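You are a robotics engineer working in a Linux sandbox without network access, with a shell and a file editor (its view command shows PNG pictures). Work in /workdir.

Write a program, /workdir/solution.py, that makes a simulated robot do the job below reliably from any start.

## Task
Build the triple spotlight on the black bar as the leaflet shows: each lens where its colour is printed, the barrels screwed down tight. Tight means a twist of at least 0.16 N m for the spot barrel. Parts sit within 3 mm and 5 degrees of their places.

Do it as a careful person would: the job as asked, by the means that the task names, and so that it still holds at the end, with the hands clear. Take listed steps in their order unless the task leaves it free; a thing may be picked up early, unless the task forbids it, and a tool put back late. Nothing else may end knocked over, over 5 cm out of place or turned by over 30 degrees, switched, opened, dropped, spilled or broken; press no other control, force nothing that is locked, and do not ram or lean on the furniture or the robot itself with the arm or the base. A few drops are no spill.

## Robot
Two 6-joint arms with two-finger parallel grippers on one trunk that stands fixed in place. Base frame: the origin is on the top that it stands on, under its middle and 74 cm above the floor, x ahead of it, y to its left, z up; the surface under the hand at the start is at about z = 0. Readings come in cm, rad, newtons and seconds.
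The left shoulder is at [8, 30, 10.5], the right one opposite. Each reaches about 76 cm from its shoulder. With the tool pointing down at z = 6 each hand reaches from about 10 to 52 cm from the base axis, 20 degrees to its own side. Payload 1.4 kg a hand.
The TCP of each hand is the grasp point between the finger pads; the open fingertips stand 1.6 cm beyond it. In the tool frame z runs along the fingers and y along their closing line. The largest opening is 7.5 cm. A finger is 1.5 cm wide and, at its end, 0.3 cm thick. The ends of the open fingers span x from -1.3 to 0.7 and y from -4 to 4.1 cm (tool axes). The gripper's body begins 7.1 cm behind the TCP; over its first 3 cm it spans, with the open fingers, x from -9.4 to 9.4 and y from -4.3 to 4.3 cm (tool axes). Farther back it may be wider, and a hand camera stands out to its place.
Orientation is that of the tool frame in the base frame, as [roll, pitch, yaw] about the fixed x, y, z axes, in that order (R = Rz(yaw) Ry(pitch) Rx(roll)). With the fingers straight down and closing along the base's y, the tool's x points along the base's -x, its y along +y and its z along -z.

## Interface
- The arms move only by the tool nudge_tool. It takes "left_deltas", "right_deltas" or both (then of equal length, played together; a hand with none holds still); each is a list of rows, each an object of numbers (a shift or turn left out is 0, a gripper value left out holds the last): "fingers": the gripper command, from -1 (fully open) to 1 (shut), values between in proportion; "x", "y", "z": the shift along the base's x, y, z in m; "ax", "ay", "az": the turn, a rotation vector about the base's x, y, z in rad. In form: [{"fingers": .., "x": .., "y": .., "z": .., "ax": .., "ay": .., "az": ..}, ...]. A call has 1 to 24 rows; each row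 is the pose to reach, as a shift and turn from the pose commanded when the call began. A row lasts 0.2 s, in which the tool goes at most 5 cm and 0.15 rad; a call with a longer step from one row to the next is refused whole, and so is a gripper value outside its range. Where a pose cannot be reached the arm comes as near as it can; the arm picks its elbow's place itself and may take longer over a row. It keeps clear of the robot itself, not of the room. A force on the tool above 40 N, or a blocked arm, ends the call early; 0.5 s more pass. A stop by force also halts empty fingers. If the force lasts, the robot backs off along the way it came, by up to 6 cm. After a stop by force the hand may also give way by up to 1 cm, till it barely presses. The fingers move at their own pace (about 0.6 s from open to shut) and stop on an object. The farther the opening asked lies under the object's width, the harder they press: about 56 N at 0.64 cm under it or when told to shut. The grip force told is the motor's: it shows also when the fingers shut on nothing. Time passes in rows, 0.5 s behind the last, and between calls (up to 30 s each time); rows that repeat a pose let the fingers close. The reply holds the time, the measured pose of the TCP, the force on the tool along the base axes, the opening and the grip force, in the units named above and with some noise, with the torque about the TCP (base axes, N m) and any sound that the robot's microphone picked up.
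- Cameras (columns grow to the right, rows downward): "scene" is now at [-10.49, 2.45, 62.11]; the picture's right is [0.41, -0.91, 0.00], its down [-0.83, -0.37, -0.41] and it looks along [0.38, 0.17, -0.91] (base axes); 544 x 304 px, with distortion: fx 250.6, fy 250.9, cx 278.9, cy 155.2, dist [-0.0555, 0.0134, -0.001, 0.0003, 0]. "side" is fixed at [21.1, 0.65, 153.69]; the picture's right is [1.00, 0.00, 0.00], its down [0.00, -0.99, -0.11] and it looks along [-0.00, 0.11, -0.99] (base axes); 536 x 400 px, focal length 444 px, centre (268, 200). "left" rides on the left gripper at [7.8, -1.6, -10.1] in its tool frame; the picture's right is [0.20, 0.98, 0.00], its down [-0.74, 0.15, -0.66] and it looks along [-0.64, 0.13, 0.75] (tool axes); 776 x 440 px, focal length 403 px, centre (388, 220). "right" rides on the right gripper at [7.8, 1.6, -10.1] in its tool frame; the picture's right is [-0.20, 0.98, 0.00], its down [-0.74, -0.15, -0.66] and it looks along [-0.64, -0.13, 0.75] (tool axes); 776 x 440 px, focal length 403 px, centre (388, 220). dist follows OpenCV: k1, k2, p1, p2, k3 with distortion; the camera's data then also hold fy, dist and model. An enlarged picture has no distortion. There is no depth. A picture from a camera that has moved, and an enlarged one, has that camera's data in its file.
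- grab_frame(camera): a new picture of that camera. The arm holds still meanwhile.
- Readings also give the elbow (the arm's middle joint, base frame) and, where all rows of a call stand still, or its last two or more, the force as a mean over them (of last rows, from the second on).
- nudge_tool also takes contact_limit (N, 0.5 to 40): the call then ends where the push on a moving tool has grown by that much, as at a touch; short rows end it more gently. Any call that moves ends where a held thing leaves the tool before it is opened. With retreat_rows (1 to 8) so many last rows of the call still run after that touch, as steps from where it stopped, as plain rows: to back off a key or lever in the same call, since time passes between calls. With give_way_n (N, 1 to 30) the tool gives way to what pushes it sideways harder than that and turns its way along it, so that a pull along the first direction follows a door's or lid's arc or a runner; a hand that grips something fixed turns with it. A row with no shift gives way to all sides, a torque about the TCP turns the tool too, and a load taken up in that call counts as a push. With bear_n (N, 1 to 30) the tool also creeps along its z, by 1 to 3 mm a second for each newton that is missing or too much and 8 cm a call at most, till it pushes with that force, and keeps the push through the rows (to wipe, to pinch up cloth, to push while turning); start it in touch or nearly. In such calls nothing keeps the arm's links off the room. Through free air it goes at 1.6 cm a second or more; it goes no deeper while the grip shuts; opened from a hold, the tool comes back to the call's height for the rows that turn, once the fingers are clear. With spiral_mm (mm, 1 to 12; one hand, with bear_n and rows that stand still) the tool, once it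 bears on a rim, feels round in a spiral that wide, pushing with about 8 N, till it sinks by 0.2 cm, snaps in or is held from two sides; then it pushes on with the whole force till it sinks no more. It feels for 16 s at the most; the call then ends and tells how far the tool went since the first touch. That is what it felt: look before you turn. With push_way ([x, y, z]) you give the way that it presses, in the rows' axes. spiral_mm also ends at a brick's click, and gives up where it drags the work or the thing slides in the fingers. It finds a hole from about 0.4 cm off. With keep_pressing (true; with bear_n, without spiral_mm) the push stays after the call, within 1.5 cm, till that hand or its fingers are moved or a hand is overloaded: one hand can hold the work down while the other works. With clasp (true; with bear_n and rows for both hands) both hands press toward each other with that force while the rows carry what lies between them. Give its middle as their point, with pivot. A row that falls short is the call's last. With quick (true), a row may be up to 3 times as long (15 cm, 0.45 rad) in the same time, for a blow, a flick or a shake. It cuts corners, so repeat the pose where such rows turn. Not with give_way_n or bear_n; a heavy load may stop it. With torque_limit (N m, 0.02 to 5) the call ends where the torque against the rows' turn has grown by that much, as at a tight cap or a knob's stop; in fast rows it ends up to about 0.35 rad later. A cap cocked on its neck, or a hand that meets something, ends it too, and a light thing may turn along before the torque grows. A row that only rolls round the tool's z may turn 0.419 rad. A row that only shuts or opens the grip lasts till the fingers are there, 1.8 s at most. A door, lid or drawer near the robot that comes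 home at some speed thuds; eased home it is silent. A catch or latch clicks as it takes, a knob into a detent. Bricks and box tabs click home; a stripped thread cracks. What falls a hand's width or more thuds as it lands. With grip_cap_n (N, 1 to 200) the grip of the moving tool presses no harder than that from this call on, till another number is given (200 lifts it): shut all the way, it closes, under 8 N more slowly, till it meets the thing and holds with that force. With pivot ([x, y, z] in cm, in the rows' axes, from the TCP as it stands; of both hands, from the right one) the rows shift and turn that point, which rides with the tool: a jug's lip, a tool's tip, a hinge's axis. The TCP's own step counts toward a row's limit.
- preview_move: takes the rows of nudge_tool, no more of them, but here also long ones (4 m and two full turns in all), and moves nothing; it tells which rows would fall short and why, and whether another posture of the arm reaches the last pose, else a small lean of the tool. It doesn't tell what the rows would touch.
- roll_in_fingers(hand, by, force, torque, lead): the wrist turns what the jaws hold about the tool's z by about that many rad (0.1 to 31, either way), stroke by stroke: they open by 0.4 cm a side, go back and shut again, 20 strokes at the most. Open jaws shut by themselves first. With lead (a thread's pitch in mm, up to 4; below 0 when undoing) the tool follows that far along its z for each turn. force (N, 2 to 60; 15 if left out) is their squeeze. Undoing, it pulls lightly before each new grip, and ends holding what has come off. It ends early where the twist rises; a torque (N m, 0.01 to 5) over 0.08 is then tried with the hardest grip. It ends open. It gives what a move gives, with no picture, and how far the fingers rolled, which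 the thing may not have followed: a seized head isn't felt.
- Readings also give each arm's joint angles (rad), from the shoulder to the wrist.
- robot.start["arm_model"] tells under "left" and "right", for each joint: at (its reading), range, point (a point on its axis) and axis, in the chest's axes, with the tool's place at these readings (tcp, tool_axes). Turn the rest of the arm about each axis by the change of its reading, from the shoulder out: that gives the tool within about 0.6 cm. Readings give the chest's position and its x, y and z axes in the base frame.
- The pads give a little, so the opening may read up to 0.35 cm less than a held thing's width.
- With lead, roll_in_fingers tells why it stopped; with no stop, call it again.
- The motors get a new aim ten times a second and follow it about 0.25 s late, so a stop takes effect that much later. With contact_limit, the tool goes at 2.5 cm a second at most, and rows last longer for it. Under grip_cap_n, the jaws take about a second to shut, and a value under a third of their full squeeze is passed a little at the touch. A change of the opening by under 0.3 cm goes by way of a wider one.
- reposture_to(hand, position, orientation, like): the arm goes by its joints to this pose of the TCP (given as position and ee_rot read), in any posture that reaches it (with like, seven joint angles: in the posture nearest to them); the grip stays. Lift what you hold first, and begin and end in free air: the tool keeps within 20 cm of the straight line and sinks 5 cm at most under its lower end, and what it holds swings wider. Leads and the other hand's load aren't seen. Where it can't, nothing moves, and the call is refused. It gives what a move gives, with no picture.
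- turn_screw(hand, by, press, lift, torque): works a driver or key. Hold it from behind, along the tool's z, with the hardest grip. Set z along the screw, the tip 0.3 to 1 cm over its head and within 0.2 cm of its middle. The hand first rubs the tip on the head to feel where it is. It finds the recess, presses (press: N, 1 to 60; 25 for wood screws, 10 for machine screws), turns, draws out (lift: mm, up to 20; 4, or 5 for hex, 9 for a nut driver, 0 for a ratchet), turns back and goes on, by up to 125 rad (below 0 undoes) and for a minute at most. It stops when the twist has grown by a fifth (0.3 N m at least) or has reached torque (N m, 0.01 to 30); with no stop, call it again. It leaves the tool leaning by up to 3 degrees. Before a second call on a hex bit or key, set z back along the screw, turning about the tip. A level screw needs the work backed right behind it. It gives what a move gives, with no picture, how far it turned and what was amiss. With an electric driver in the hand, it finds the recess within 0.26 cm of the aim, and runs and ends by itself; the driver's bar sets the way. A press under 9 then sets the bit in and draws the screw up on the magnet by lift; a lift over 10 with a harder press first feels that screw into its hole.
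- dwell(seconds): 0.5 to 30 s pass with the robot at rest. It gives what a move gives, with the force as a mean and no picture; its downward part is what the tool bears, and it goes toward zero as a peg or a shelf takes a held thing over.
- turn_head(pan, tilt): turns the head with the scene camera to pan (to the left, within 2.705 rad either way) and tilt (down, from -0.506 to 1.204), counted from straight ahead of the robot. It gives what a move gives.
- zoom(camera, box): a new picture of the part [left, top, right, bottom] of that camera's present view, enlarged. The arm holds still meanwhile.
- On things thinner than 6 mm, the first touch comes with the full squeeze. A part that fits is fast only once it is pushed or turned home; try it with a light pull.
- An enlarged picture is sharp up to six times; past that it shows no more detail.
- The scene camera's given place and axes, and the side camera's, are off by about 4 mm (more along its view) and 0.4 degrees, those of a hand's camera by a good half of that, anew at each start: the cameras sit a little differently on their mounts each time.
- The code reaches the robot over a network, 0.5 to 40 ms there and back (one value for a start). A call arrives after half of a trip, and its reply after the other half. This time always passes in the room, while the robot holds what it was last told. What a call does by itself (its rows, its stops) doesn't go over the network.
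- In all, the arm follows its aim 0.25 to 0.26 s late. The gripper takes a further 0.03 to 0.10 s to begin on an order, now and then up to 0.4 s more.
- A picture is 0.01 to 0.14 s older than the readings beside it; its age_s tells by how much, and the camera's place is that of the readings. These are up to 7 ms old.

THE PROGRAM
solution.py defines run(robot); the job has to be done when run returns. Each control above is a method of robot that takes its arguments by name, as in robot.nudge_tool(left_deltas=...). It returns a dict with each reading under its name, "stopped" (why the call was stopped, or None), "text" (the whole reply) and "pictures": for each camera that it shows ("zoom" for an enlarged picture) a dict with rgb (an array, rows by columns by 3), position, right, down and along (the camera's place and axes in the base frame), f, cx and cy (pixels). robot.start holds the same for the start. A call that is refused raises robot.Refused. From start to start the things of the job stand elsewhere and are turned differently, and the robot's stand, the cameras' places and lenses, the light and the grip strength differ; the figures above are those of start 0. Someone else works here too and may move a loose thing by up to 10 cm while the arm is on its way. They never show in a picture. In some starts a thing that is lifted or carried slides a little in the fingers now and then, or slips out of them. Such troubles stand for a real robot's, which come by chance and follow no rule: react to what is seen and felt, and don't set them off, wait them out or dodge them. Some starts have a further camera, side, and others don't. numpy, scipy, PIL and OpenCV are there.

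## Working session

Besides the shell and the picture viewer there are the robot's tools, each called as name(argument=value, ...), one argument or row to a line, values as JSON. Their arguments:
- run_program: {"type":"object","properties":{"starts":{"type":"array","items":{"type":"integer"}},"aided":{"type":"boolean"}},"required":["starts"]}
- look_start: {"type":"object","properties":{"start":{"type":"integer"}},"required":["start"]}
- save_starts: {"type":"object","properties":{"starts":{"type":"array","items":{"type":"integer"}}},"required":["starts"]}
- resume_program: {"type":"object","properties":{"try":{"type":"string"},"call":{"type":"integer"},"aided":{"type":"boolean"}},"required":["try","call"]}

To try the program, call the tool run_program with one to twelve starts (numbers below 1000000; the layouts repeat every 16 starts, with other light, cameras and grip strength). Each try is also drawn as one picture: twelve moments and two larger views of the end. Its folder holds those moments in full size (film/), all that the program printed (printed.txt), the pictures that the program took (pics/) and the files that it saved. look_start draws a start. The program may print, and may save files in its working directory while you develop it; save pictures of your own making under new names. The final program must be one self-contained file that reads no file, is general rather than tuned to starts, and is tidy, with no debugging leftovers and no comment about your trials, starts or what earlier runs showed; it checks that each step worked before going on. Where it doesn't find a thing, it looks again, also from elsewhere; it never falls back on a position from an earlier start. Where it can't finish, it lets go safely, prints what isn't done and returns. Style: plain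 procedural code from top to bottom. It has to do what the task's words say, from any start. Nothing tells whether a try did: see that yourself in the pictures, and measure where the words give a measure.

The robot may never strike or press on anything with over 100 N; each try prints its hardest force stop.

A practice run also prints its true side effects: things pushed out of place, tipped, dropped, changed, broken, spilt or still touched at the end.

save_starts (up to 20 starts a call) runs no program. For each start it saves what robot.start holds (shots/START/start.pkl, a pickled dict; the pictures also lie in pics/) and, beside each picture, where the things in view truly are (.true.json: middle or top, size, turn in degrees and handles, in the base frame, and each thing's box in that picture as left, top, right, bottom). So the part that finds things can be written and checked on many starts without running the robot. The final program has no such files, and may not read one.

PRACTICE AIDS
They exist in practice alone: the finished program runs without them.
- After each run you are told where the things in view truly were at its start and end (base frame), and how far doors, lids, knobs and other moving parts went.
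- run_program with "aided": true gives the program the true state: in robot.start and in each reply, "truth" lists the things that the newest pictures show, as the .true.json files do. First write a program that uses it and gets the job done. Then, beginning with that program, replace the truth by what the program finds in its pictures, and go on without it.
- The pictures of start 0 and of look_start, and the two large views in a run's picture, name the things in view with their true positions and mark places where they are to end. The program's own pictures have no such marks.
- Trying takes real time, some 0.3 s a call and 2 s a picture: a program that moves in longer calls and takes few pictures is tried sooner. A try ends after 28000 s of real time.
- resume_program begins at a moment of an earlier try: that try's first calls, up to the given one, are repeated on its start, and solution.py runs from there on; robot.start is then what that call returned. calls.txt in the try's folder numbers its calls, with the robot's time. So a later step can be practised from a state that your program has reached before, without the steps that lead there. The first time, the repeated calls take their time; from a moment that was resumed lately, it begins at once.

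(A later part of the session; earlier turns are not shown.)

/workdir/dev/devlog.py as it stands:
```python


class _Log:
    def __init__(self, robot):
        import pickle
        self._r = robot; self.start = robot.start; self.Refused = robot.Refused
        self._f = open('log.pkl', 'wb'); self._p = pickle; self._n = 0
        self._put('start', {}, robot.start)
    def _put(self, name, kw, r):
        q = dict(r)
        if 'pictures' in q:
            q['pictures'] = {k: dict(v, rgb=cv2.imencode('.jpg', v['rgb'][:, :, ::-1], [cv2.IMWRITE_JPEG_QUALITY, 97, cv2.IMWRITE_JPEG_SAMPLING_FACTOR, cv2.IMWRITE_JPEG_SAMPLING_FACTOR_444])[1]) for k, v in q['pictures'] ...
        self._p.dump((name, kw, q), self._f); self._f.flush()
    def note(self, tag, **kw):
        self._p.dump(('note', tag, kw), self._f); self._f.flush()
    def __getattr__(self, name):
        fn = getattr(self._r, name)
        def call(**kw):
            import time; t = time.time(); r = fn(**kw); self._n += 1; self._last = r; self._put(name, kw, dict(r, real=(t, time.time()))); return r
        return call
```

run_program(
  starts=[267,283,125,141,118,112,108,122,111,119,105,114],
  aided=true,
)

```text
start 267: the program ran to its end; ended at 1693 s after 877 calls; force stops 0; side effects: none; picture: runs/033_start267/film.png
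truly, at the start (base frame, cm): ceiling bar middle [22.4, -11.0, 1.7], turned -83.0 degrees; heat sink middle [35.5, -0.7, 1.8], turned 163.0 degrees; led module middle [11.0, 12.1, 0.6], turned 126.0 degrees; reflector cup middle [10.3, 4.2, 1.2], turned 125.0 degrees; amber lens middle [0.9, -19.5, 0.6], turned 1.0 degrees; heat sink middle [-4.1, 22.2, 1.8], turned -32.0 degrees; led module middle [24.9, 43.4, 0.6], turned -116.0 degrees; reflector cup middle [31.5, 11.9, 1.2], turned -84.0 degrees; white lens middle [25.5, -52.9, 0.6], turned 24.0 degrees; heat sink middle [26.9, 34.4, 1.8], turned -130.0 degrees; led module middle [28.5, 24.2, 0.6], turned 96.0 degrees; reflector cup middle [22.7, 17.2, 1.2], turned 36.0 degrees; blue lens middle [36.3, -15.7, 0.6], turned 91.0 degrees; spot barrel middle [35.1, -28.3, 3.5], turned 31.0 degrees; spot barrel middle [41.6, -48.4, 3.5], turned 31.0 degrees; spot barrel middle [8.7, -44.8, 3.5], turned -135.0 degrees
truly, at the end (base frame, cm): ceiling bar middle [22.5, -11.4, 1.7], turned -83.0 degrees; heat sink middle [23.6, -21.3, 4.2], turned 97.0 degrees; led module middle [23.6, -21.3, 5.8], turned 96.0 degrees; reflector cup middle [23.6, -21.2, 7.1], turned 63.0 degrees; amber lens middle [21.1, -1.6, 8.4], turned -150.0 degrees; heat sink middle [22.4, -11.4, 4.2], turned -83.0 degrees; led module middle [22.4, -11.5, 5.8], turned -83.0 degrees; reflector cup middle [22.4, -11.5, 7.1], turned 60.0 degrees; white lens middle [22.3, -11.6, 8.4], turned 21.0 degrees; heat sink middle [21.3, -1.4, 4.2], turned 97.0 degrees; led module middle [21.2, -1.5, 5.8], turned 97.0 degrees; reflector cup middle [21.2, -1.5, 7.1], turned 82.0 degrees; blue lens middle [23.5, -21.2, 8.4], turned 9.0 degrees; spot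 barrel middle [21.3, -1.4, 5.9], turned 56.0 degrees; spot barrel middle [22.5, -11.4, 5.9], turned 92.0 degrees; spot barrel middle [23.6, -21.3, 5.9], turned -91.0 degrees
Looking again, as a sink slipped out of the left hand.
Looking again, as a lens was lost from sight.
The spotlight is built and its barrels are tight.

start 283: the program ran to its end; ended at 1526 s after 771 calls; force stops 0; side effects: none; picture: runs/033_start283/film.png
truly, at the start (base frame, cm): ceiling bar middle [22.4, -11.0, 1.7], turned -83.0 degrees; heat sink middle [35.5, -0.7, 1.8], turned 163.0 degrees; led module middle [11.0, 12.1, 0.6], turned 126.0 degrees; reflector cup middle [10.3, 4.2, 1.2], turned 125.0 degrees; amber lens middle [0.9, -19.5, 0.6], turned 1.0 degrees; heat sink middle [-4.1, 22.2, 1.8], turned -32.0 degrees; led module middle [24.9, 43.4, 0.6], turned -116.0 degrees; reflector cup middle [31.5, 11.9, 1.2], turned -84.0 degrees; white lens middle [25.5, -52.9, 0.6], turned 24.0 degrees; heat sink middle [26.9, 34.4, 1.8], turned -130.0 degrees; led module middle [28.5, 24.2, 0.6], turned 96.0 degrees; reflector cup middle [22.7, 17.2, 1.2], turned 36.0 degrees; blue lens middle [36.3, -15.7, 0.6], turned 91.0 degrees; spot barrel middle [35.1, -28.3, 3.5], turned 31.0 degrees; spot barrel middle [41.6, -48.4, 3.5], turned 31.0 degrees; spot barrel middle [8.7, -44.8, 3.5], turned -135.0 degrees
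truly, at the end (base frame, cm): ceiling bar middle [22.4, -11.3, 1.7], turned -83.0 degrees; heat sink middle [23.6, -21.2, 4.2], turned 98.0 degrees; led module middle [23.6, -21.2, 5.8], turned 97.0 degrees; reflector cup middle [23.5, -21.1, 7.1], turned 65.0 degrees; amber lens middle [21.1, -1.6, 8.4], turned -150.0 degrees; heat sink middle [22.4, -11.3, 4.2], turned -83.0 degrees; led module middle [22.4, -11.2, 5.8], turned -83.0 degrees; reflector cup middle [21.1, -1.5, 7.1], turned 13.0 degrees; white lens middle [22.2, -11.2, 8.4], turned 84.0 degrees; heat sink middle [21.2, -1.4, 4.2], turned -83.0 degrees; led module middle [21.1, -1.4, 5.8], turned 97.0 degrees; reflector cup middle [22.3, -11.2, 7.1], turned -114.0 degrees; blue lens middle [23.5, -21.1, 8.4], turned 9.0 degrees; spot barrel middle [22.4, -11.3, 5.9], turned 32.0 degrees; spot barrel middle [21.2, -1.4, 5.9], turned 81.0 degrees; spot barrel middle [23.6, -21.2, 5.9], turned -90.0 degrees
The spotlight is built and its barrels are tight.

start 125: the program ran to its end; ended at 1667 s after 852 calls; force stops 0; side effects: none; picture: runs/033_start125/film.png
truly, at the start (base frame, cm): ceiling bar middle [33.6, -18.8, 1.7], turned -90.0 degrees; heat sink middle [32.4, 15.2, 1.8], turned 96.0 degrees; led module middle [43.1, -7.5, 0.6], turned -139.0 degrees; reflector cup middle [17.6, 23.8, 1.2], turned 13.0 degrees; heat sink middle [38.9, 5.3, 1.8], turned 22.0 degrees; led module middle [22.1, -12.4, 0.6], turned -109.0 degrees; reflector cup middle [23.1, -3.5, 1.2], turned -87.0 degrees; white lens middle [24.2, -55.3, 0.6], turned -115.0 degrees; heat sink middle [12.5, 8.7, 1.8], turned 82.0 degrees; led module middle [51.7, 13.3, 0.6], turned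 -2.0 degrees; reflector cup middle [32.8, 23.3, 1.2], turned 28.0 degrees; blue lens middle [37.7, -56.9, 0.6], turned -100.0 degrees; spot barrel middle [35.4, -42.6, 3.5], turned 51.0 degrees; spot barrel middle [15.2, -49.5, 3.5], turned -87.0 degrees; spot barrel middle [43.6, -25.6, 3.5], turned -91.0 degrees; leaflet middle [61.6, -16.6, 13.3], turned -95.0 degrees
truly, at the end (base frame, cm): ceiling bar middle [33.6, -18.9, 1.7], turned -90.0 degrees; heat sink middle [33.6, -8.9, 4.2], turned -90.0 degrees; led module middle [33.6, -28.8, 5.8], turned 90.0 degrees; reflector cup middle [33.6, -8.9, 7.1], turned 180.0 degrees; amber lens middle [33.5, -8.9, 8.4], turned -119.0 degrees; heat sink middle [33.6, -28.8, 4.2], turned -90.0 degrees; led module middle [33.6, -18.9, 5.8], turned -90.0 degrees; reflector cup middle [33.6, -18.8, 7.1], turned -141.0 degrees; white lens middle [33.6, -18.9, 8.4], turned -56.0 degrees; heat sink middle [33.6, -18.9, 4.2], turned -90.0 degrees; led module middle [33.6, -8.9, 5.8], turned -90.0 degrees; reflector cup middle [33.6, -28.9, 7.1], turned -107.0 degrees; blue lens middle [33.6, -28.8, 8.4], turned -55.0 degrees; spot barrel middle [33.6, -18.9, 5.9], turned 81.0 degrees; spot barrel middle [33.6, -8.9, 5.9], turned -18.0 degrees; spot barrel middle [33.6, -28.9, 5.9], turned 157.0 degrees
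Looking again, as a sink is no longer where it was.
The spotlight is built and its barrels are tight.

start 141: the program ran to its end; ended at 1517 s after 769 calls; force stops 0; side effects: none; picture: runs/033_start141/film.png
truly, at the start (base frame, cm): ceiling bar middle [33.6, -18.8, 1.7], turned -90.0 degrees; heat sink middle [32.4, 15.2, 1.8], turned 96.0 degrees; led module middle [43.1, -7.5, 0.6], turned -139.0 degrees; reflector cup middle [17.6, 23.8, 1.2], turned 13.0 degrees; amber lens middle [14.7, -34.3, 0.6], turned -80.0 degrees; heat sink middle [38.9, 5.3, 1.8], turned 22.0 degrees; led module middle [22.1, -12.4, 0.6], turned -109.0 degrees; reflector cup middle [23.1, -3.5, 1.2], turned -87.0 degrees; white lens middle [24.2, -55.3, 0.6], turned -115.0 degrees; heat sink middle [12.5, 8.7, 1.8], turned 82.0 degrees; led module middle [51.7, 13.3, 0.6], turned -2.0 degrees; reflector cup middle [32.8, 23.3, 1.2], turned 28.0 degrees; blue lens middle [37.7, -56.9, 0.6], turned -100.0 degrees; spot barrel middle [35.4, -42.6, 3.5], turned 51.0 degrees; spot barrel middle [15.2, -49.5, 3.5], turned -87.0 degrees; spot barrel middle [43.6, -25.6, 3.5], turned -91.0 degrees
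truly, at the end (base frame, cm): ceiling bar middle [33.6, -18.9, 1.7], turned -90.0 degrees; heat sink middle [33.6, -8.9, 4.2], turned -90.0 degrees; led module middle [33.6, -28.9, 5.8], turned 90.0 degrees; reflector cup middle [33.5, -18.9, 7.1], turned -124.0 degrees; amber lens middle [33.4, -9.0, 8.4], turned -129.0 degrees; heat sink middle [33.6, -28.9, 4.2], turned 90.0 degrees; led module middle [33.6, -18.9, 5.8], turned -90.0 degrees; reflector cup middle [33.5, -28.9, 7.1], turned -139.0 degrees; white lens middle [33.5, -18.9, 8.4], turned -56.0 degrees; heat sink middle [33.6, -18.9, 4.2], turned 90.0 degrees; led module middle [33.6, -8.9, 5.8], turned 90.0 degrees; reflector cup middle [33.5, -9.0, 7.1], turned -128.0 degrees; blue lens middle [33.5, -28.8, 8.4], turned -55.0 degrees; spot barrel middle [33.6, -28.9, 5.9], turned 80.0 degrees; spot barrel middle [33.5, -8.9, 5.9], turned -20.0 degrees; spot barrel middle [33.6, -18.9, 5.9], turned 163.0 degrees
The spotlight is built and its barrels are tight.

start 118: the program ran to its end; ended at 1934 s after 959 calls; force stops 0; side effects: none; picture: runs/033_start118/film.png
truly, at the start (base frame, cm): ceiling bar middle [31.5, -6.5, 1.7], turned -90.0 degrees; heat sink middle [47.9, 29.6, 1.8], turned -146.0 degrees; led module middle [19.2, -13.1, 0.6], turned 128.0 degrees; reflector cup middle [25.3, 44.0, 1.2], turned 74.0 degrees; amber lens middle [16.9, -22.1, 0.6], turned 2.0 degrees; heat sink middle [19.6, -3.9, 1.8], turned 161.0 degrees; led module middle [42.4, 1.0, 0.6], turned 0.0 degrees; reflector cup middle [27.8, 17.8, 1.2], turned -165.0 degrees; white lens middle [39.5, -40.6, 0.6], turned -40.0 degrees; heat sink middle [28.1, 25.4, 1.8],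 turned 160.0 degrees; led module middle [14.3, 15.2, 0.6], turned 17.0 degrees; reflector cup middle [16.6, 27.6, 1.2], turned -133.0 degrees; blue lens middle [30.1, -40.1, 0.6], turned -145.0 degrees; spot barrel middle [41.7, -9.9, 3.5], turned -107.0 degrees; spot barrel middle [32.3, -30.0, 3.5], turned -27.0 degrees; spot barrel middle [40.7, -27.4, 3.5], turned 1.0 degrees
truly, at the end (base frame, cm): ceiling bar middle [31.5, -6.5, 1.7], turned -90.0 degrees; heat sink middle [31.6, 3.6, 4.2], turned -90.0 degrees; led module middle [31.4, -16.5, 5.8], turned 90.0 degrees; reflector cup middle [31.6, -6.4, 7.1], turned -105.0 degrees; amber lens middle [31.6, 3.5, 8.4], turned 69.0 degrees; heat sink middle [31.4, -16.5, 4.2], turned 90.0 degrees; led module middle [31.6, -6.4, 5.8], turned 90.0 degrees; reflector cup middle [31.7, 3.5, 7.1], turned 65.0 degrees; white lens middle [31.6, -6.4, 8.4], turned 133.0 degrees; heat sink middle [31.6, -6.5, 4.2], turned -90.0 degrees; led module middle [31.7, 3.6, 5.8], turned -90.0 degrees; reflector cup middle [31.4, -16.5, 7.1], turned -166.0 degrees; blue lens middle [31.5, -16.4, 8.4], turned -114.0 degrees; spot barrel middle [31.5, -6.5, 5.9], turned -77.0 degrees; spot barrel middle [31.5, -16.5, 5.9], turned -4.0 degrees; spot barrel middle [31.6, 3.5, 5.9], turned 36.0 degrees
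Looking again, as a lens would not go into its seat.
The spotlight is built and its barrels are tight.

start 112: the program ran to its end; ended at 1457 s after 767 calls; force stops 0; side effects: none; picture: runs/033_start112/film.png
truly, at the start (base frame, cm): ceiling bar middle [19.3, 4.7, 1.7], turned -72.0 degrees; heat sink middle [21.3, 26.6, 1.8], turned 123.0 degrees; led module middle [38.0, 10.1, 0.6], turned 9.0 degrees; reflector cup middle [16.0, 60.3, 1.2], turned 44.0 degrees; amber lens middle [33.3, 2.7, 0.6], turned 124.0 degrees; heat sink middle [15.4, 44.1, 1.8], turned 149.0 degrees; led module middle [38.4, 33.1, 0.6], turned 156.0 degrees; reflector cup middle [32.0, 58.9, 1.2], turned 44.0 degrees; white lens middle [33.1, -32.8, 0.6], turned 10.0 degrees; heat sink middle [32.2, 48.1, 1.8], turned -61.0 degrees; led module middle [46.6, 54.0, 0.6], turned 130.0 degrees; reflector cup middle [40.0, 23.6, 1.2], turned 110.0 degrees; blue lens middle [39.0, -18.4, 0.6], turned -171.0 degrees; spot barrel middle [4.8, -12.8, 3.5], turned -66.0 degrees; spot barrel middle [16.8, -20.5, 3.5], turned -125.0 degrees; spot barrel middle [43.1, -2.9, 3.5], turned -85.0 degrees
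truly, at the end (base frame, cm): ceiling bar middle [19.3, 4.7, 1.7], turned -72.0 degrees; led module middle [22.4, -4.7, 5.8], turned -72.0 degrees; reflector cup middle [16.3, 14.5, 7.1], turned -6.0 degrees; amber lens middle [16.3, 14.5, 8.4], turned 146.0 degrees; heat sink middle [19.4, 4.8, 4.2], turned 108.0 degrees; led module middle [16.3, 14.4, 5.8], turned 108.0 degrees; reflector cup middle [22.4, -4.6, 7.1], turned -157.0 degrees; white lens middle [19.5, 5.0, 8.4], turned 49.0 degrees; heat sink middle [22.4, -4.7, 4.2], turned -72.0 degrees; led module middle [19.4, 4.9, 5.8], turned 108.0 degrees; reflector cup middle [19.5, 4.9, 7.1], turned 179.0 degrees; blue lens middle [22.4, -4.6, 8.4], turned -163.0 degrees; spot barrel middle [16.3, 14.3, 5.9], turned -78.0 degrees; spot barrel middle [22.4, -4.8, 5.9], turned 18.0 degrees; spot barrel middle [19.3, 4.7, 5.9], turned -107.0 degrees
Looking again, as a barrel was lost from sight.
The spotlight is built and its barrels are tight.

start 108: the program ran to its end; ended at 1734 s after 889 calls; force stops 0; side effects: none; picture: runs/033_start108/film.png
truly, at the start (base frame, cm): ceiling bar middle [30.2, 3.6, 1.7], turned -83.0 degrees; heat sink middle [40.5, 43.6, 1.8], turned -80.0 degrees; led module middle [9.2, 15.4, 0.6], turned -141.0 degrees; reflector cup middle [37.9, 32.5, 1.2], turned 90.0 degrees; amber lens middle [37.0, -31.2, 0.6], turned -106.0 degrees; heat sink middle [55.7, 38.7, 1.8], turned -114.0 degrees; led module middle [15.2, 55.6, 0.6], turned 97.0 degrees; reflector cup middle [41.6, 10.5, 1.2], turned 171.0 degrees; white lens middle [44.4, -15.2, 0.6], turned 159.0 degrees; heat sink middle [30.5, 26.8, 1.8], turned -53.0 degrees; led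 module middle [26.4, 40.4, 0.6], turned -100.0 degrees; reflector cup middle [40.7, 23.9, 1.2], turned -164.0 degrees; blue lens middle [41.6, -5.2, 0.6], turned -25.0 degrees; spot barrel middle [52.9, -26.4, 3.5], turned -3.0 degrees; spot barrel middle [27.2, -21.7, 3.5], turned -154.0 degrees; spot barrel middle [12.8, -4.0, 3.5], turned 9.0 degrees
truly, at the end (base frame, cm): ceiling bar middle [30.1, 3.7, 1.7], turned -84.0 degrees; heat sink middle [29.1, 13.6, 4.2], turned -84.0 degrees; led module middle [31.1, -6.2, 5.8], turned -84.0 degrees; reflector cup middle [29.2, 13.4, 7.1], turned 39.0 degrees; amber lens middle [29.2, 13.5, 8.4], turned 123.0 degrees; heat sink middle [31.2, -6.3, 4.2], turned 96.0 degrees; led module middle [30.1, 3.7, 5.8], turned 96.0 degrees; reflector cup middle [30.0, 3.7, 7.1], turned 126.0 degrees; white lens middle [30.0, 3.7, 8.4], turned 152.0 degrees; heat sink middle [30.1, 3.6, 4.2], turned -83.0 degrees; led module middle [29.1, 13.5, 5.8], turned -84.0 degrees; reflector cup middle [31.0, -6.2, 7.1], turned -80.0 degrees; blue lens middle [31.0, -6.2, 8.4], turned -159.0 degrees; spot barrel middle [31.1, -6.3, 5.9], turned -33.0 degrees; spot barrel middle [30.1, 3.7, 5.9], turned -56.0 degrees; spot barrel middle [29.0, 13.6, 5.9], turned 68.0 degrees
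Looking again, as the left hand is held up short of its place.
Looking again, as a led was lost from sight.
The spotlight is built and its barrels are tight.

start 122: the program ran to its end; ended at 1586 s after 812 calls; force stops 0; side effects: none; picture: runs/033_start122/film.png
truly, at the start (base frame, cm): ceiling bar middle [31.8, -4.7, 1.7], turned -92.0 degrees; heat sink middle [44.5, 38.1, 1.8], turned 170.0 degrees; led module middle [19.1, -5.1, 0.6], turned -11.0 degrees; reflector cup middle [37.1, 17.7, 1.2], turned -121.0 degrees; amber lens middle [31.6, -60.3, 0.6], turned 20.0 degrees; heat sink middle [53.7, 14.2, 1.8], turned 73.0 degrees; led module middle [9.4, 16.5, 0.6], turned -68.0 degrees; reflector cup middle [45.0, -3.3, 1.2], turned -80.0 degrees; white lens middle [16.1, -16.3, 0.6], turned 14.0 degrees; heat sink middle [50.6, 30.8, 1.8], turned -46.0 degrees; reflector cup middle [21.8, 27.8, 1.2], turned -132.0 degrees; blue lens middle [33.7, -38.2, 0.6], turned -63.0 degrees; spot barrel middle [43.8, -28.0, 3.5], turned -62.0 degrees; spot barrel middle [40.8, -58.4, 3.5], turned 1.0 degrees; spot barrel middle [42.3, -18.6, 3.5], turned -152.0 degrees; leaflet middle [60.7, -14.9, 13.3], turned -95.0 degrees
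truly, at the end (base frame, cm): ceiling bar middle [31.8, -4.8, 1.7], turned -93.0 degrees; heat sink middle [31.8, -4.8, 4.2], turned -92.0 degrees; led module middle [31.8, -4.8, 5.8], turned -92.0 degrees; reflector cup middle [32.1, 5.1, 7.1], turned -92.0 degrees; amber lens middle [32.1, 5.1, 8.4], turned 118.0 degrees; heat sink middle [31.3, -14.8, 4.2], turned 88.0 degrees; led module middle [32.2, 5.2, 5.8], turned 88.0 degrees; reflector cup middle [31.3, -14.7, 7.1], turned -164.0 degrees; white lens middle [31.7, -4.7, 8.4], turned 66.0 degrees; heat sink middle [32.2, 5.2, 4.2], turned 88.0 degrees; reflector cup middle [31.7, -4.7, 7.1], turned 69.0 degrees; blue lens middle [31.2, -14.7, 8.4], turned -50.0 degrees; spot barrel middle [32.2, 5.2, 5.9], turned -45.0 degrees; spot barrel middle [31.3, -14.8, 5.9], turned 10.0 degrees; spot barrel middle [31.8, -4.8, 5.9], turned -159.0 degrees
Looking again, as a led was lost from sight.
The spotlight is built and its barrels are tight.

start 111: the program ran to its end; ended at 1649 s after 835 calls; force stops 0; side effects: none; picture: runs/033_start111/film.png
truly, at the start (base frame, cm): ceiling bar middle [32.0, -8.4, 1.7], turned -89.0 degrees; heat sink middle [29.4, 27.4, 1.8], turned -66.0 degrees; led module middle [38.6, 20.4, 0.6], turned 11.0 degrees; reflector cup middle [38.0, 32.7, 1.2], turned -120.0 degrees; amber lens middle [15.8, -47.6, 0.6], turned 144.0 degrees; heat sink middle [12.9, -0.5, 1.8], turned -128.0 degrees; led module middle [47.0, -4.7, 0.6], turned -74.0 degrees; reflector cup middle [28.8, 41.7, 1.2], turned -16.0 degrees; white lens middle [19.5, -24.2, 0.6], turned -80.0 degrees; heat sink middle [47.3, 29.8, 1.8], turned -165.0 degrees; led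 module middle [27.9, 13.4, 0.6], turned 141.0 degrees; reflector cup middle [47.2, 41.2, 1.2], turned 157.0 degrees; blue lens middle [43.7, -22.9, 0.6], turned 123.0 degrees; spot barrel middle [32.3, -30.7, 3.5], turned 54.0 degrees; spot barrel middle [12.4, -15.3, 3.5], turned 1.0 degrees; spot barrel middle [42.2, -13.2, 3.5], turned 85.0 degrees
truly, at the end (base frame, cm): ceiling bar middle [32.1, -8.4, 1.7], turned -89.0 degrees; heat sink middle [32.1, -8.4, 4.2], turned 91.0 degrees; led module middle [32.1, -8.4, 5.8], turned 91.0 degrees; reflector cup middle [32.1, -8.3, 7.1], turned 68.0 degrees; amber lens middle [31.9, 1.5, 8.4], turned -82.0 degrees; heat sink middle [32.2, -18.4, 4.2], turned 91.0 degrees; led module middle [32.2, -18.4, 5.8], turned 91.0 degrees; reflector cup middle [31.9, 1.5, 7.1], turned -54.0 degrees; white lens middle [32.1, -8.3, 8.4], turned 2.0 degrees; heat sink middle [31.9, 1.6, 4.2], turned -89.0 degrees; led module middle [31.9, 1.6, 5.8], turned 91.0 degrees; reflector cup middle [32.2, -18.3, 7.1], turned -46.0 degrees; blue lens middle [32.1, -18.3, 8.4], turned -125.0 degrees; spot barrel middle [32.3, -18.4, 5.9], turned 61.0 degrees; spot barrel middle [32.1, -8.4, 5.9], turned 99.0 degrees; spot barrel middle [32.0, 1.6, 5.9], turned 107.0 degrees
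Looking again, as the fingers do not get to a barrel.
The spotlight is built and its barrels are tight.

start 119: the program ran to its end; ended at 1578 s after 816 calls; force stops 0; side effects: none; picture: runs/033_start119/film.png
truly, at the start (base frame, cm): ceiling bar middle [36.9, -1.4, 1.7], turned -105.0 degrees; heat sink middle [21.6, 52.1, 1.8], turned -162.0 degrees; led module middle [19.0, 17.1, 0.6], turned 42.0 degrees; reflector cup middle [41.9, 27.8, 1.2], turned 135.0 degrees; amber lens middle [20.1, -22.9, 0.6], turned 85.0 degrees; heat sink middle [21.6, 42.9, 1.8], turned -163.0 degrees; led module middle [40.5, 50.6, 0.6], turned 140.0 degrees; reflector cup middle [37.8, 41.6, 1.2], turned -93.0 degrees; white lens middle [36.7, -39.1, 0.6], turned 98.0 degrees; heat sink middle [26.6, 34.1, 1.8], turned 137.0 degrees; led module middle [46.6, 38.9, 0.6], turned -139.0 degrees; reflector cup middle [23.7, 24.2, 1.2], turned 1.0 degrees; blue lens middle [46.8, -32.1, 0.6], turned 79.0 degrees; spot barrel middle [21.5, 6.5, 3.5], turned -12.0 degrees; spot barrel middle [33.2, -30.1, 3.5], turned -131.0 degrees; spot barrel middle [21.8, -44.4, 3.5], turned 0.0 degrees
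truly, at the end (base frame, cm): ceiling bar middle [36.8, -1.3, 1.7], turned -105.0 degrees; heat sink middle [36.7, -1.3, 4.2], turned 75.0 degrees; led module middle [34.2, -11.0, 5.8], turned 75.0 degrees; reflector cup middle [39.5, 8.3, 7.1], turned -3.0 degrees; amber lens middle [39.6, 8.3, 8.4], turned 120.0 degrees; heat sink middle [34.2, -10.9, 4.2], turned -105.0 degrees; led module middle [39.4, 8.3, 5.8], turned 74.0 degrees; reflector cup middle [36.6, -1.2, 7.1], turned -140.0 degrees; white lens middle [36.6, -1.2, 8.4], turned 136.0 degrees; led module middle [36.7, -1.2, 5.8], turned -105.0 degrees; reflector cup middle [34.2, -11.0, 7.1], turned -152.0 degrees; blue lens middle [34.2, -10.9, 8.4], turned 100.0 degrees; spot barrel middle [39.4, 8.3, 5.9], turned 24.0 degrees; spot barrel middle [34.1, -11.0, 5.9], turned -130.0 degrees; spot barrel middle [36.8, -1.3, 5.9], turned -24.0 degrees; strip pack middle [21.5, 78.5, 0.8], turned 3.0 degrees
Looking again, as a sink slipped out of the left hand.
The spotlight is built and its barrels are tight.

start 105: the program ran to its end; ended at 2066 s after 987 calls; force stops 0; side effects: none; picture: runs/033_start105/film.png
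truly, at the start (base frame, cm): ceiling bar middle [33.2, 6.1, 1.7], turned 90.0 degrees; heat sink middle [13.3, 10.8, 1.8], turned -142.0 degrees; led module middle [42.4, 35.0, 0.6], turned -67.0 degrees; reflector cup middle [19.3, 19.5, 1.2], turned 18.0 degrees; amber lens middle [43.7, -11.9, 0.6], turned -137.0 degrees; heat sink middle [19.4, 52.1, 1.8], turned 160.0 degrees; led module middle [34.3, 46.4, 0.6], turned 169.0 degrees; reflector cup middle [19.3, 33.3, 1.2], turned -142.0 degrees; white lens middle [39.3, -46.7, 0.6], turned -99.0 degrees; heat sink middle [22.4, 7.5, 1.8], turned 4.0 degrees; led module middle [51.2, 41.2, 0.6], turned -107.0 degrees; reflector cup middle [63.0, 32.1, 1.2], turned 144.0 degrees; blue lens middle [20.9, -16.8, 0.6], turned 111.0 degrees; spot barrel middle [10.6, -4.4, 3.5], turned 28.0 degrees; spot barrel middle [44.6, -36.3, 3.5], turned -141.0 degrees; spot barrel middle [20.6, -41.0, 3.5], turned -60.0 degrees
truly, at the end (base frame, cm): ceiling bar middle [33.1, 6.1, 1.7], turned 90.0 degrees; heat sink middle [33.2, 16.1, 4.2], turned -90.0 degrees; led module middle [33.2, 6.2, 5.8], turned 90.0 degrees; reflector cup middle [33.2, 16.1, 7.1], turned -2.0 degrees; amber lens middle [33.2, -3.7, 8.4], turned -131.0 degrees; heat sink middle [33.2, 6.1, 4.2], turned 90.0 degrees; led module middle [33.2, 16.1, 5.8], turned 90.0 degrees; white lens middle [33.1, 6.2, 8.4], turned -25.0 degrees; heat sink middle [33.2, -3.9, 4.2], turned -89.0 degrees; led module middle [33.2, -3.8, 5.8], turned -89.0 degrees; reflector cup middle [33.2, -3.8, 7.1], turned 33.0 degrees; blue lens middle [33.3, 16.2, 8.4], turned -77.0 degrees; spot barrel middle [33.1, 16.1, 5.9], turned 102.0 degrees; spot barrel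 middle [33.2, -3.9, 5.9], turned -99.0 degrees; spot barrel middle [33.1, 6.1, 5.9], turned -77.0 degrees; strip pack middle [21.5, 78.5, 0.8], turned 3.0 degrees
Looking again, as the left hand is held up short of its place.
Looking again, as no barrel is to be seen.
The spotlight is built and its barrels are tight.

start 114: the program ran to its end; ended at 1549 s after 798 calls; force stops 0; side effects: none; picture: runs/033_start114/film.png
truly, at the start (base frame, cm): ceiling bar middle [38.9, 0.9, 1.7], turned 67.0 degrees; heat sink middle [25.1, 34.8, 1.8], turned 173.0 degrees; led module middle [46.4, 41.6, 0.6], turned 156.0 degrees; reflector cup middle [34.5, 47.2, 1.2], turned 93.0 degrees; amber lens middle [29.7, -25.5, 0.6], turned 163.0 degrees; heat sink middle [17.9, 34.4, 1.8], turned 153.0 degrees; led module middle [35.0, 39.6, 0.6], turned -14.0 degrees; reflector cup middle [34.7, 25.2, 1.2], turned -96.0 degrees; white lens middle [21.5, -24.6, 0.6], turned 24.0 degrees; heat sink middle [26.1, 43.4, 1.8], turned -49.0 degrees; led module middle [17.1, 16.7, 0.6], turned -167.0 degrees; reflector cup middle [43.5, 22.8, 1.2], turned 164.0 degrees; blue lens middle [45.2, -23.4, 0.6], turned 59.0 degrees; spot barrel middle [41.3, -31.1, 3.5], turned 173.0 degrees; spot barrel middle [14.9, -12.3, 3.5], turned 96.0 degrees; spot barrel middle [47.1, -47.6, 3.5], turned -21.0 degrees
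truly, at the end (base frame, cm): ceiling bar middle [38.9, 0.9, 1.7], turned 67.0 degrees; led module middle [38.8, 0.9, 5.8], turned 67.0 degrees; reflector cup middle [42.9, 10.1, 7.1], turned 26.0 degrees; amber lens middle [35.0, -8.4, 8.4], turned -54.0 degrees; led module middle [42.9, 10.1, 5.8], turned -113.0 degrees; reflector cup middle [38.8, 0.9, 7.1], turned -125.0 degrees; white lens middle [38.8, 0.9, 8.4], turned -73.0 degrees; heat sink middle [38.9, 0.9, 4.2], turned 67.0 degrees; led module middle [35.0, -8.4, 5.8], turned -112.0 degrees; reflector cup middle [35.0, -8.4, 7.1], turned 128.0 degrees; blue lens middle [43.0, 10.1, 8.4], turned 149.0 degrees; spot barrel middle [35.0, -8.3, 5.9], turned 47.0 degrees; spot barrel middle [42.8, 10.1, 5.9], turned 156.0 degrees; spot barrel middle [38.9, 0.9, 5.9], turned 9.0 degrees; strip pack middle [21.5, 78.5, 0.8], turned 3.0 degrees
The spotlight is built and its barrels are tight.
```

```bash
cd /workdir; ls; cat build.sh; wc -l src/*; grep -c leant runs/033_*/trace.txt
```

```text
build.sh
dev
mont.py
pics
runs
shots
solution.py
src
start0
#!/bin/bash
cd /workdir
if [ "$1" = final ]; then cat src/*.py > solution.py; else cat src/*.py dev/devlog.py dev/trace.py $@ > solution.py; fi
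python3 -c "import ast;ast.parse(open('/workdir/solution.py').read())" && wc -l solution.py
  106 src/10_head.py
  138 src/20_geom.py
  289 src/30_track.py
  150 src/35_find.py
  250 src/40_move.py
  273 src/50_plan.py
  171 src/60_map.py
  392 src/70_handle.py
  114 src/80_run.py
 1883 total
runs/033_start105/trace.txt:0
runs/033_start108/trace.txt:0
runs/033_start111/trace.txt:0
runs/033_start112/trace.txt:0
runs/033_start114/trace.txt:0
runs/033_start118/trace.txt:0
runs/033_start119/trace.txt:0
runs/033_start122/trace.txt:0
runs/033_start125/trace.txt:0
runs/033_start141/trace.txt:0
runs/033_start267/trace.txt:0
runs/033_start283/trace.txt:0
```

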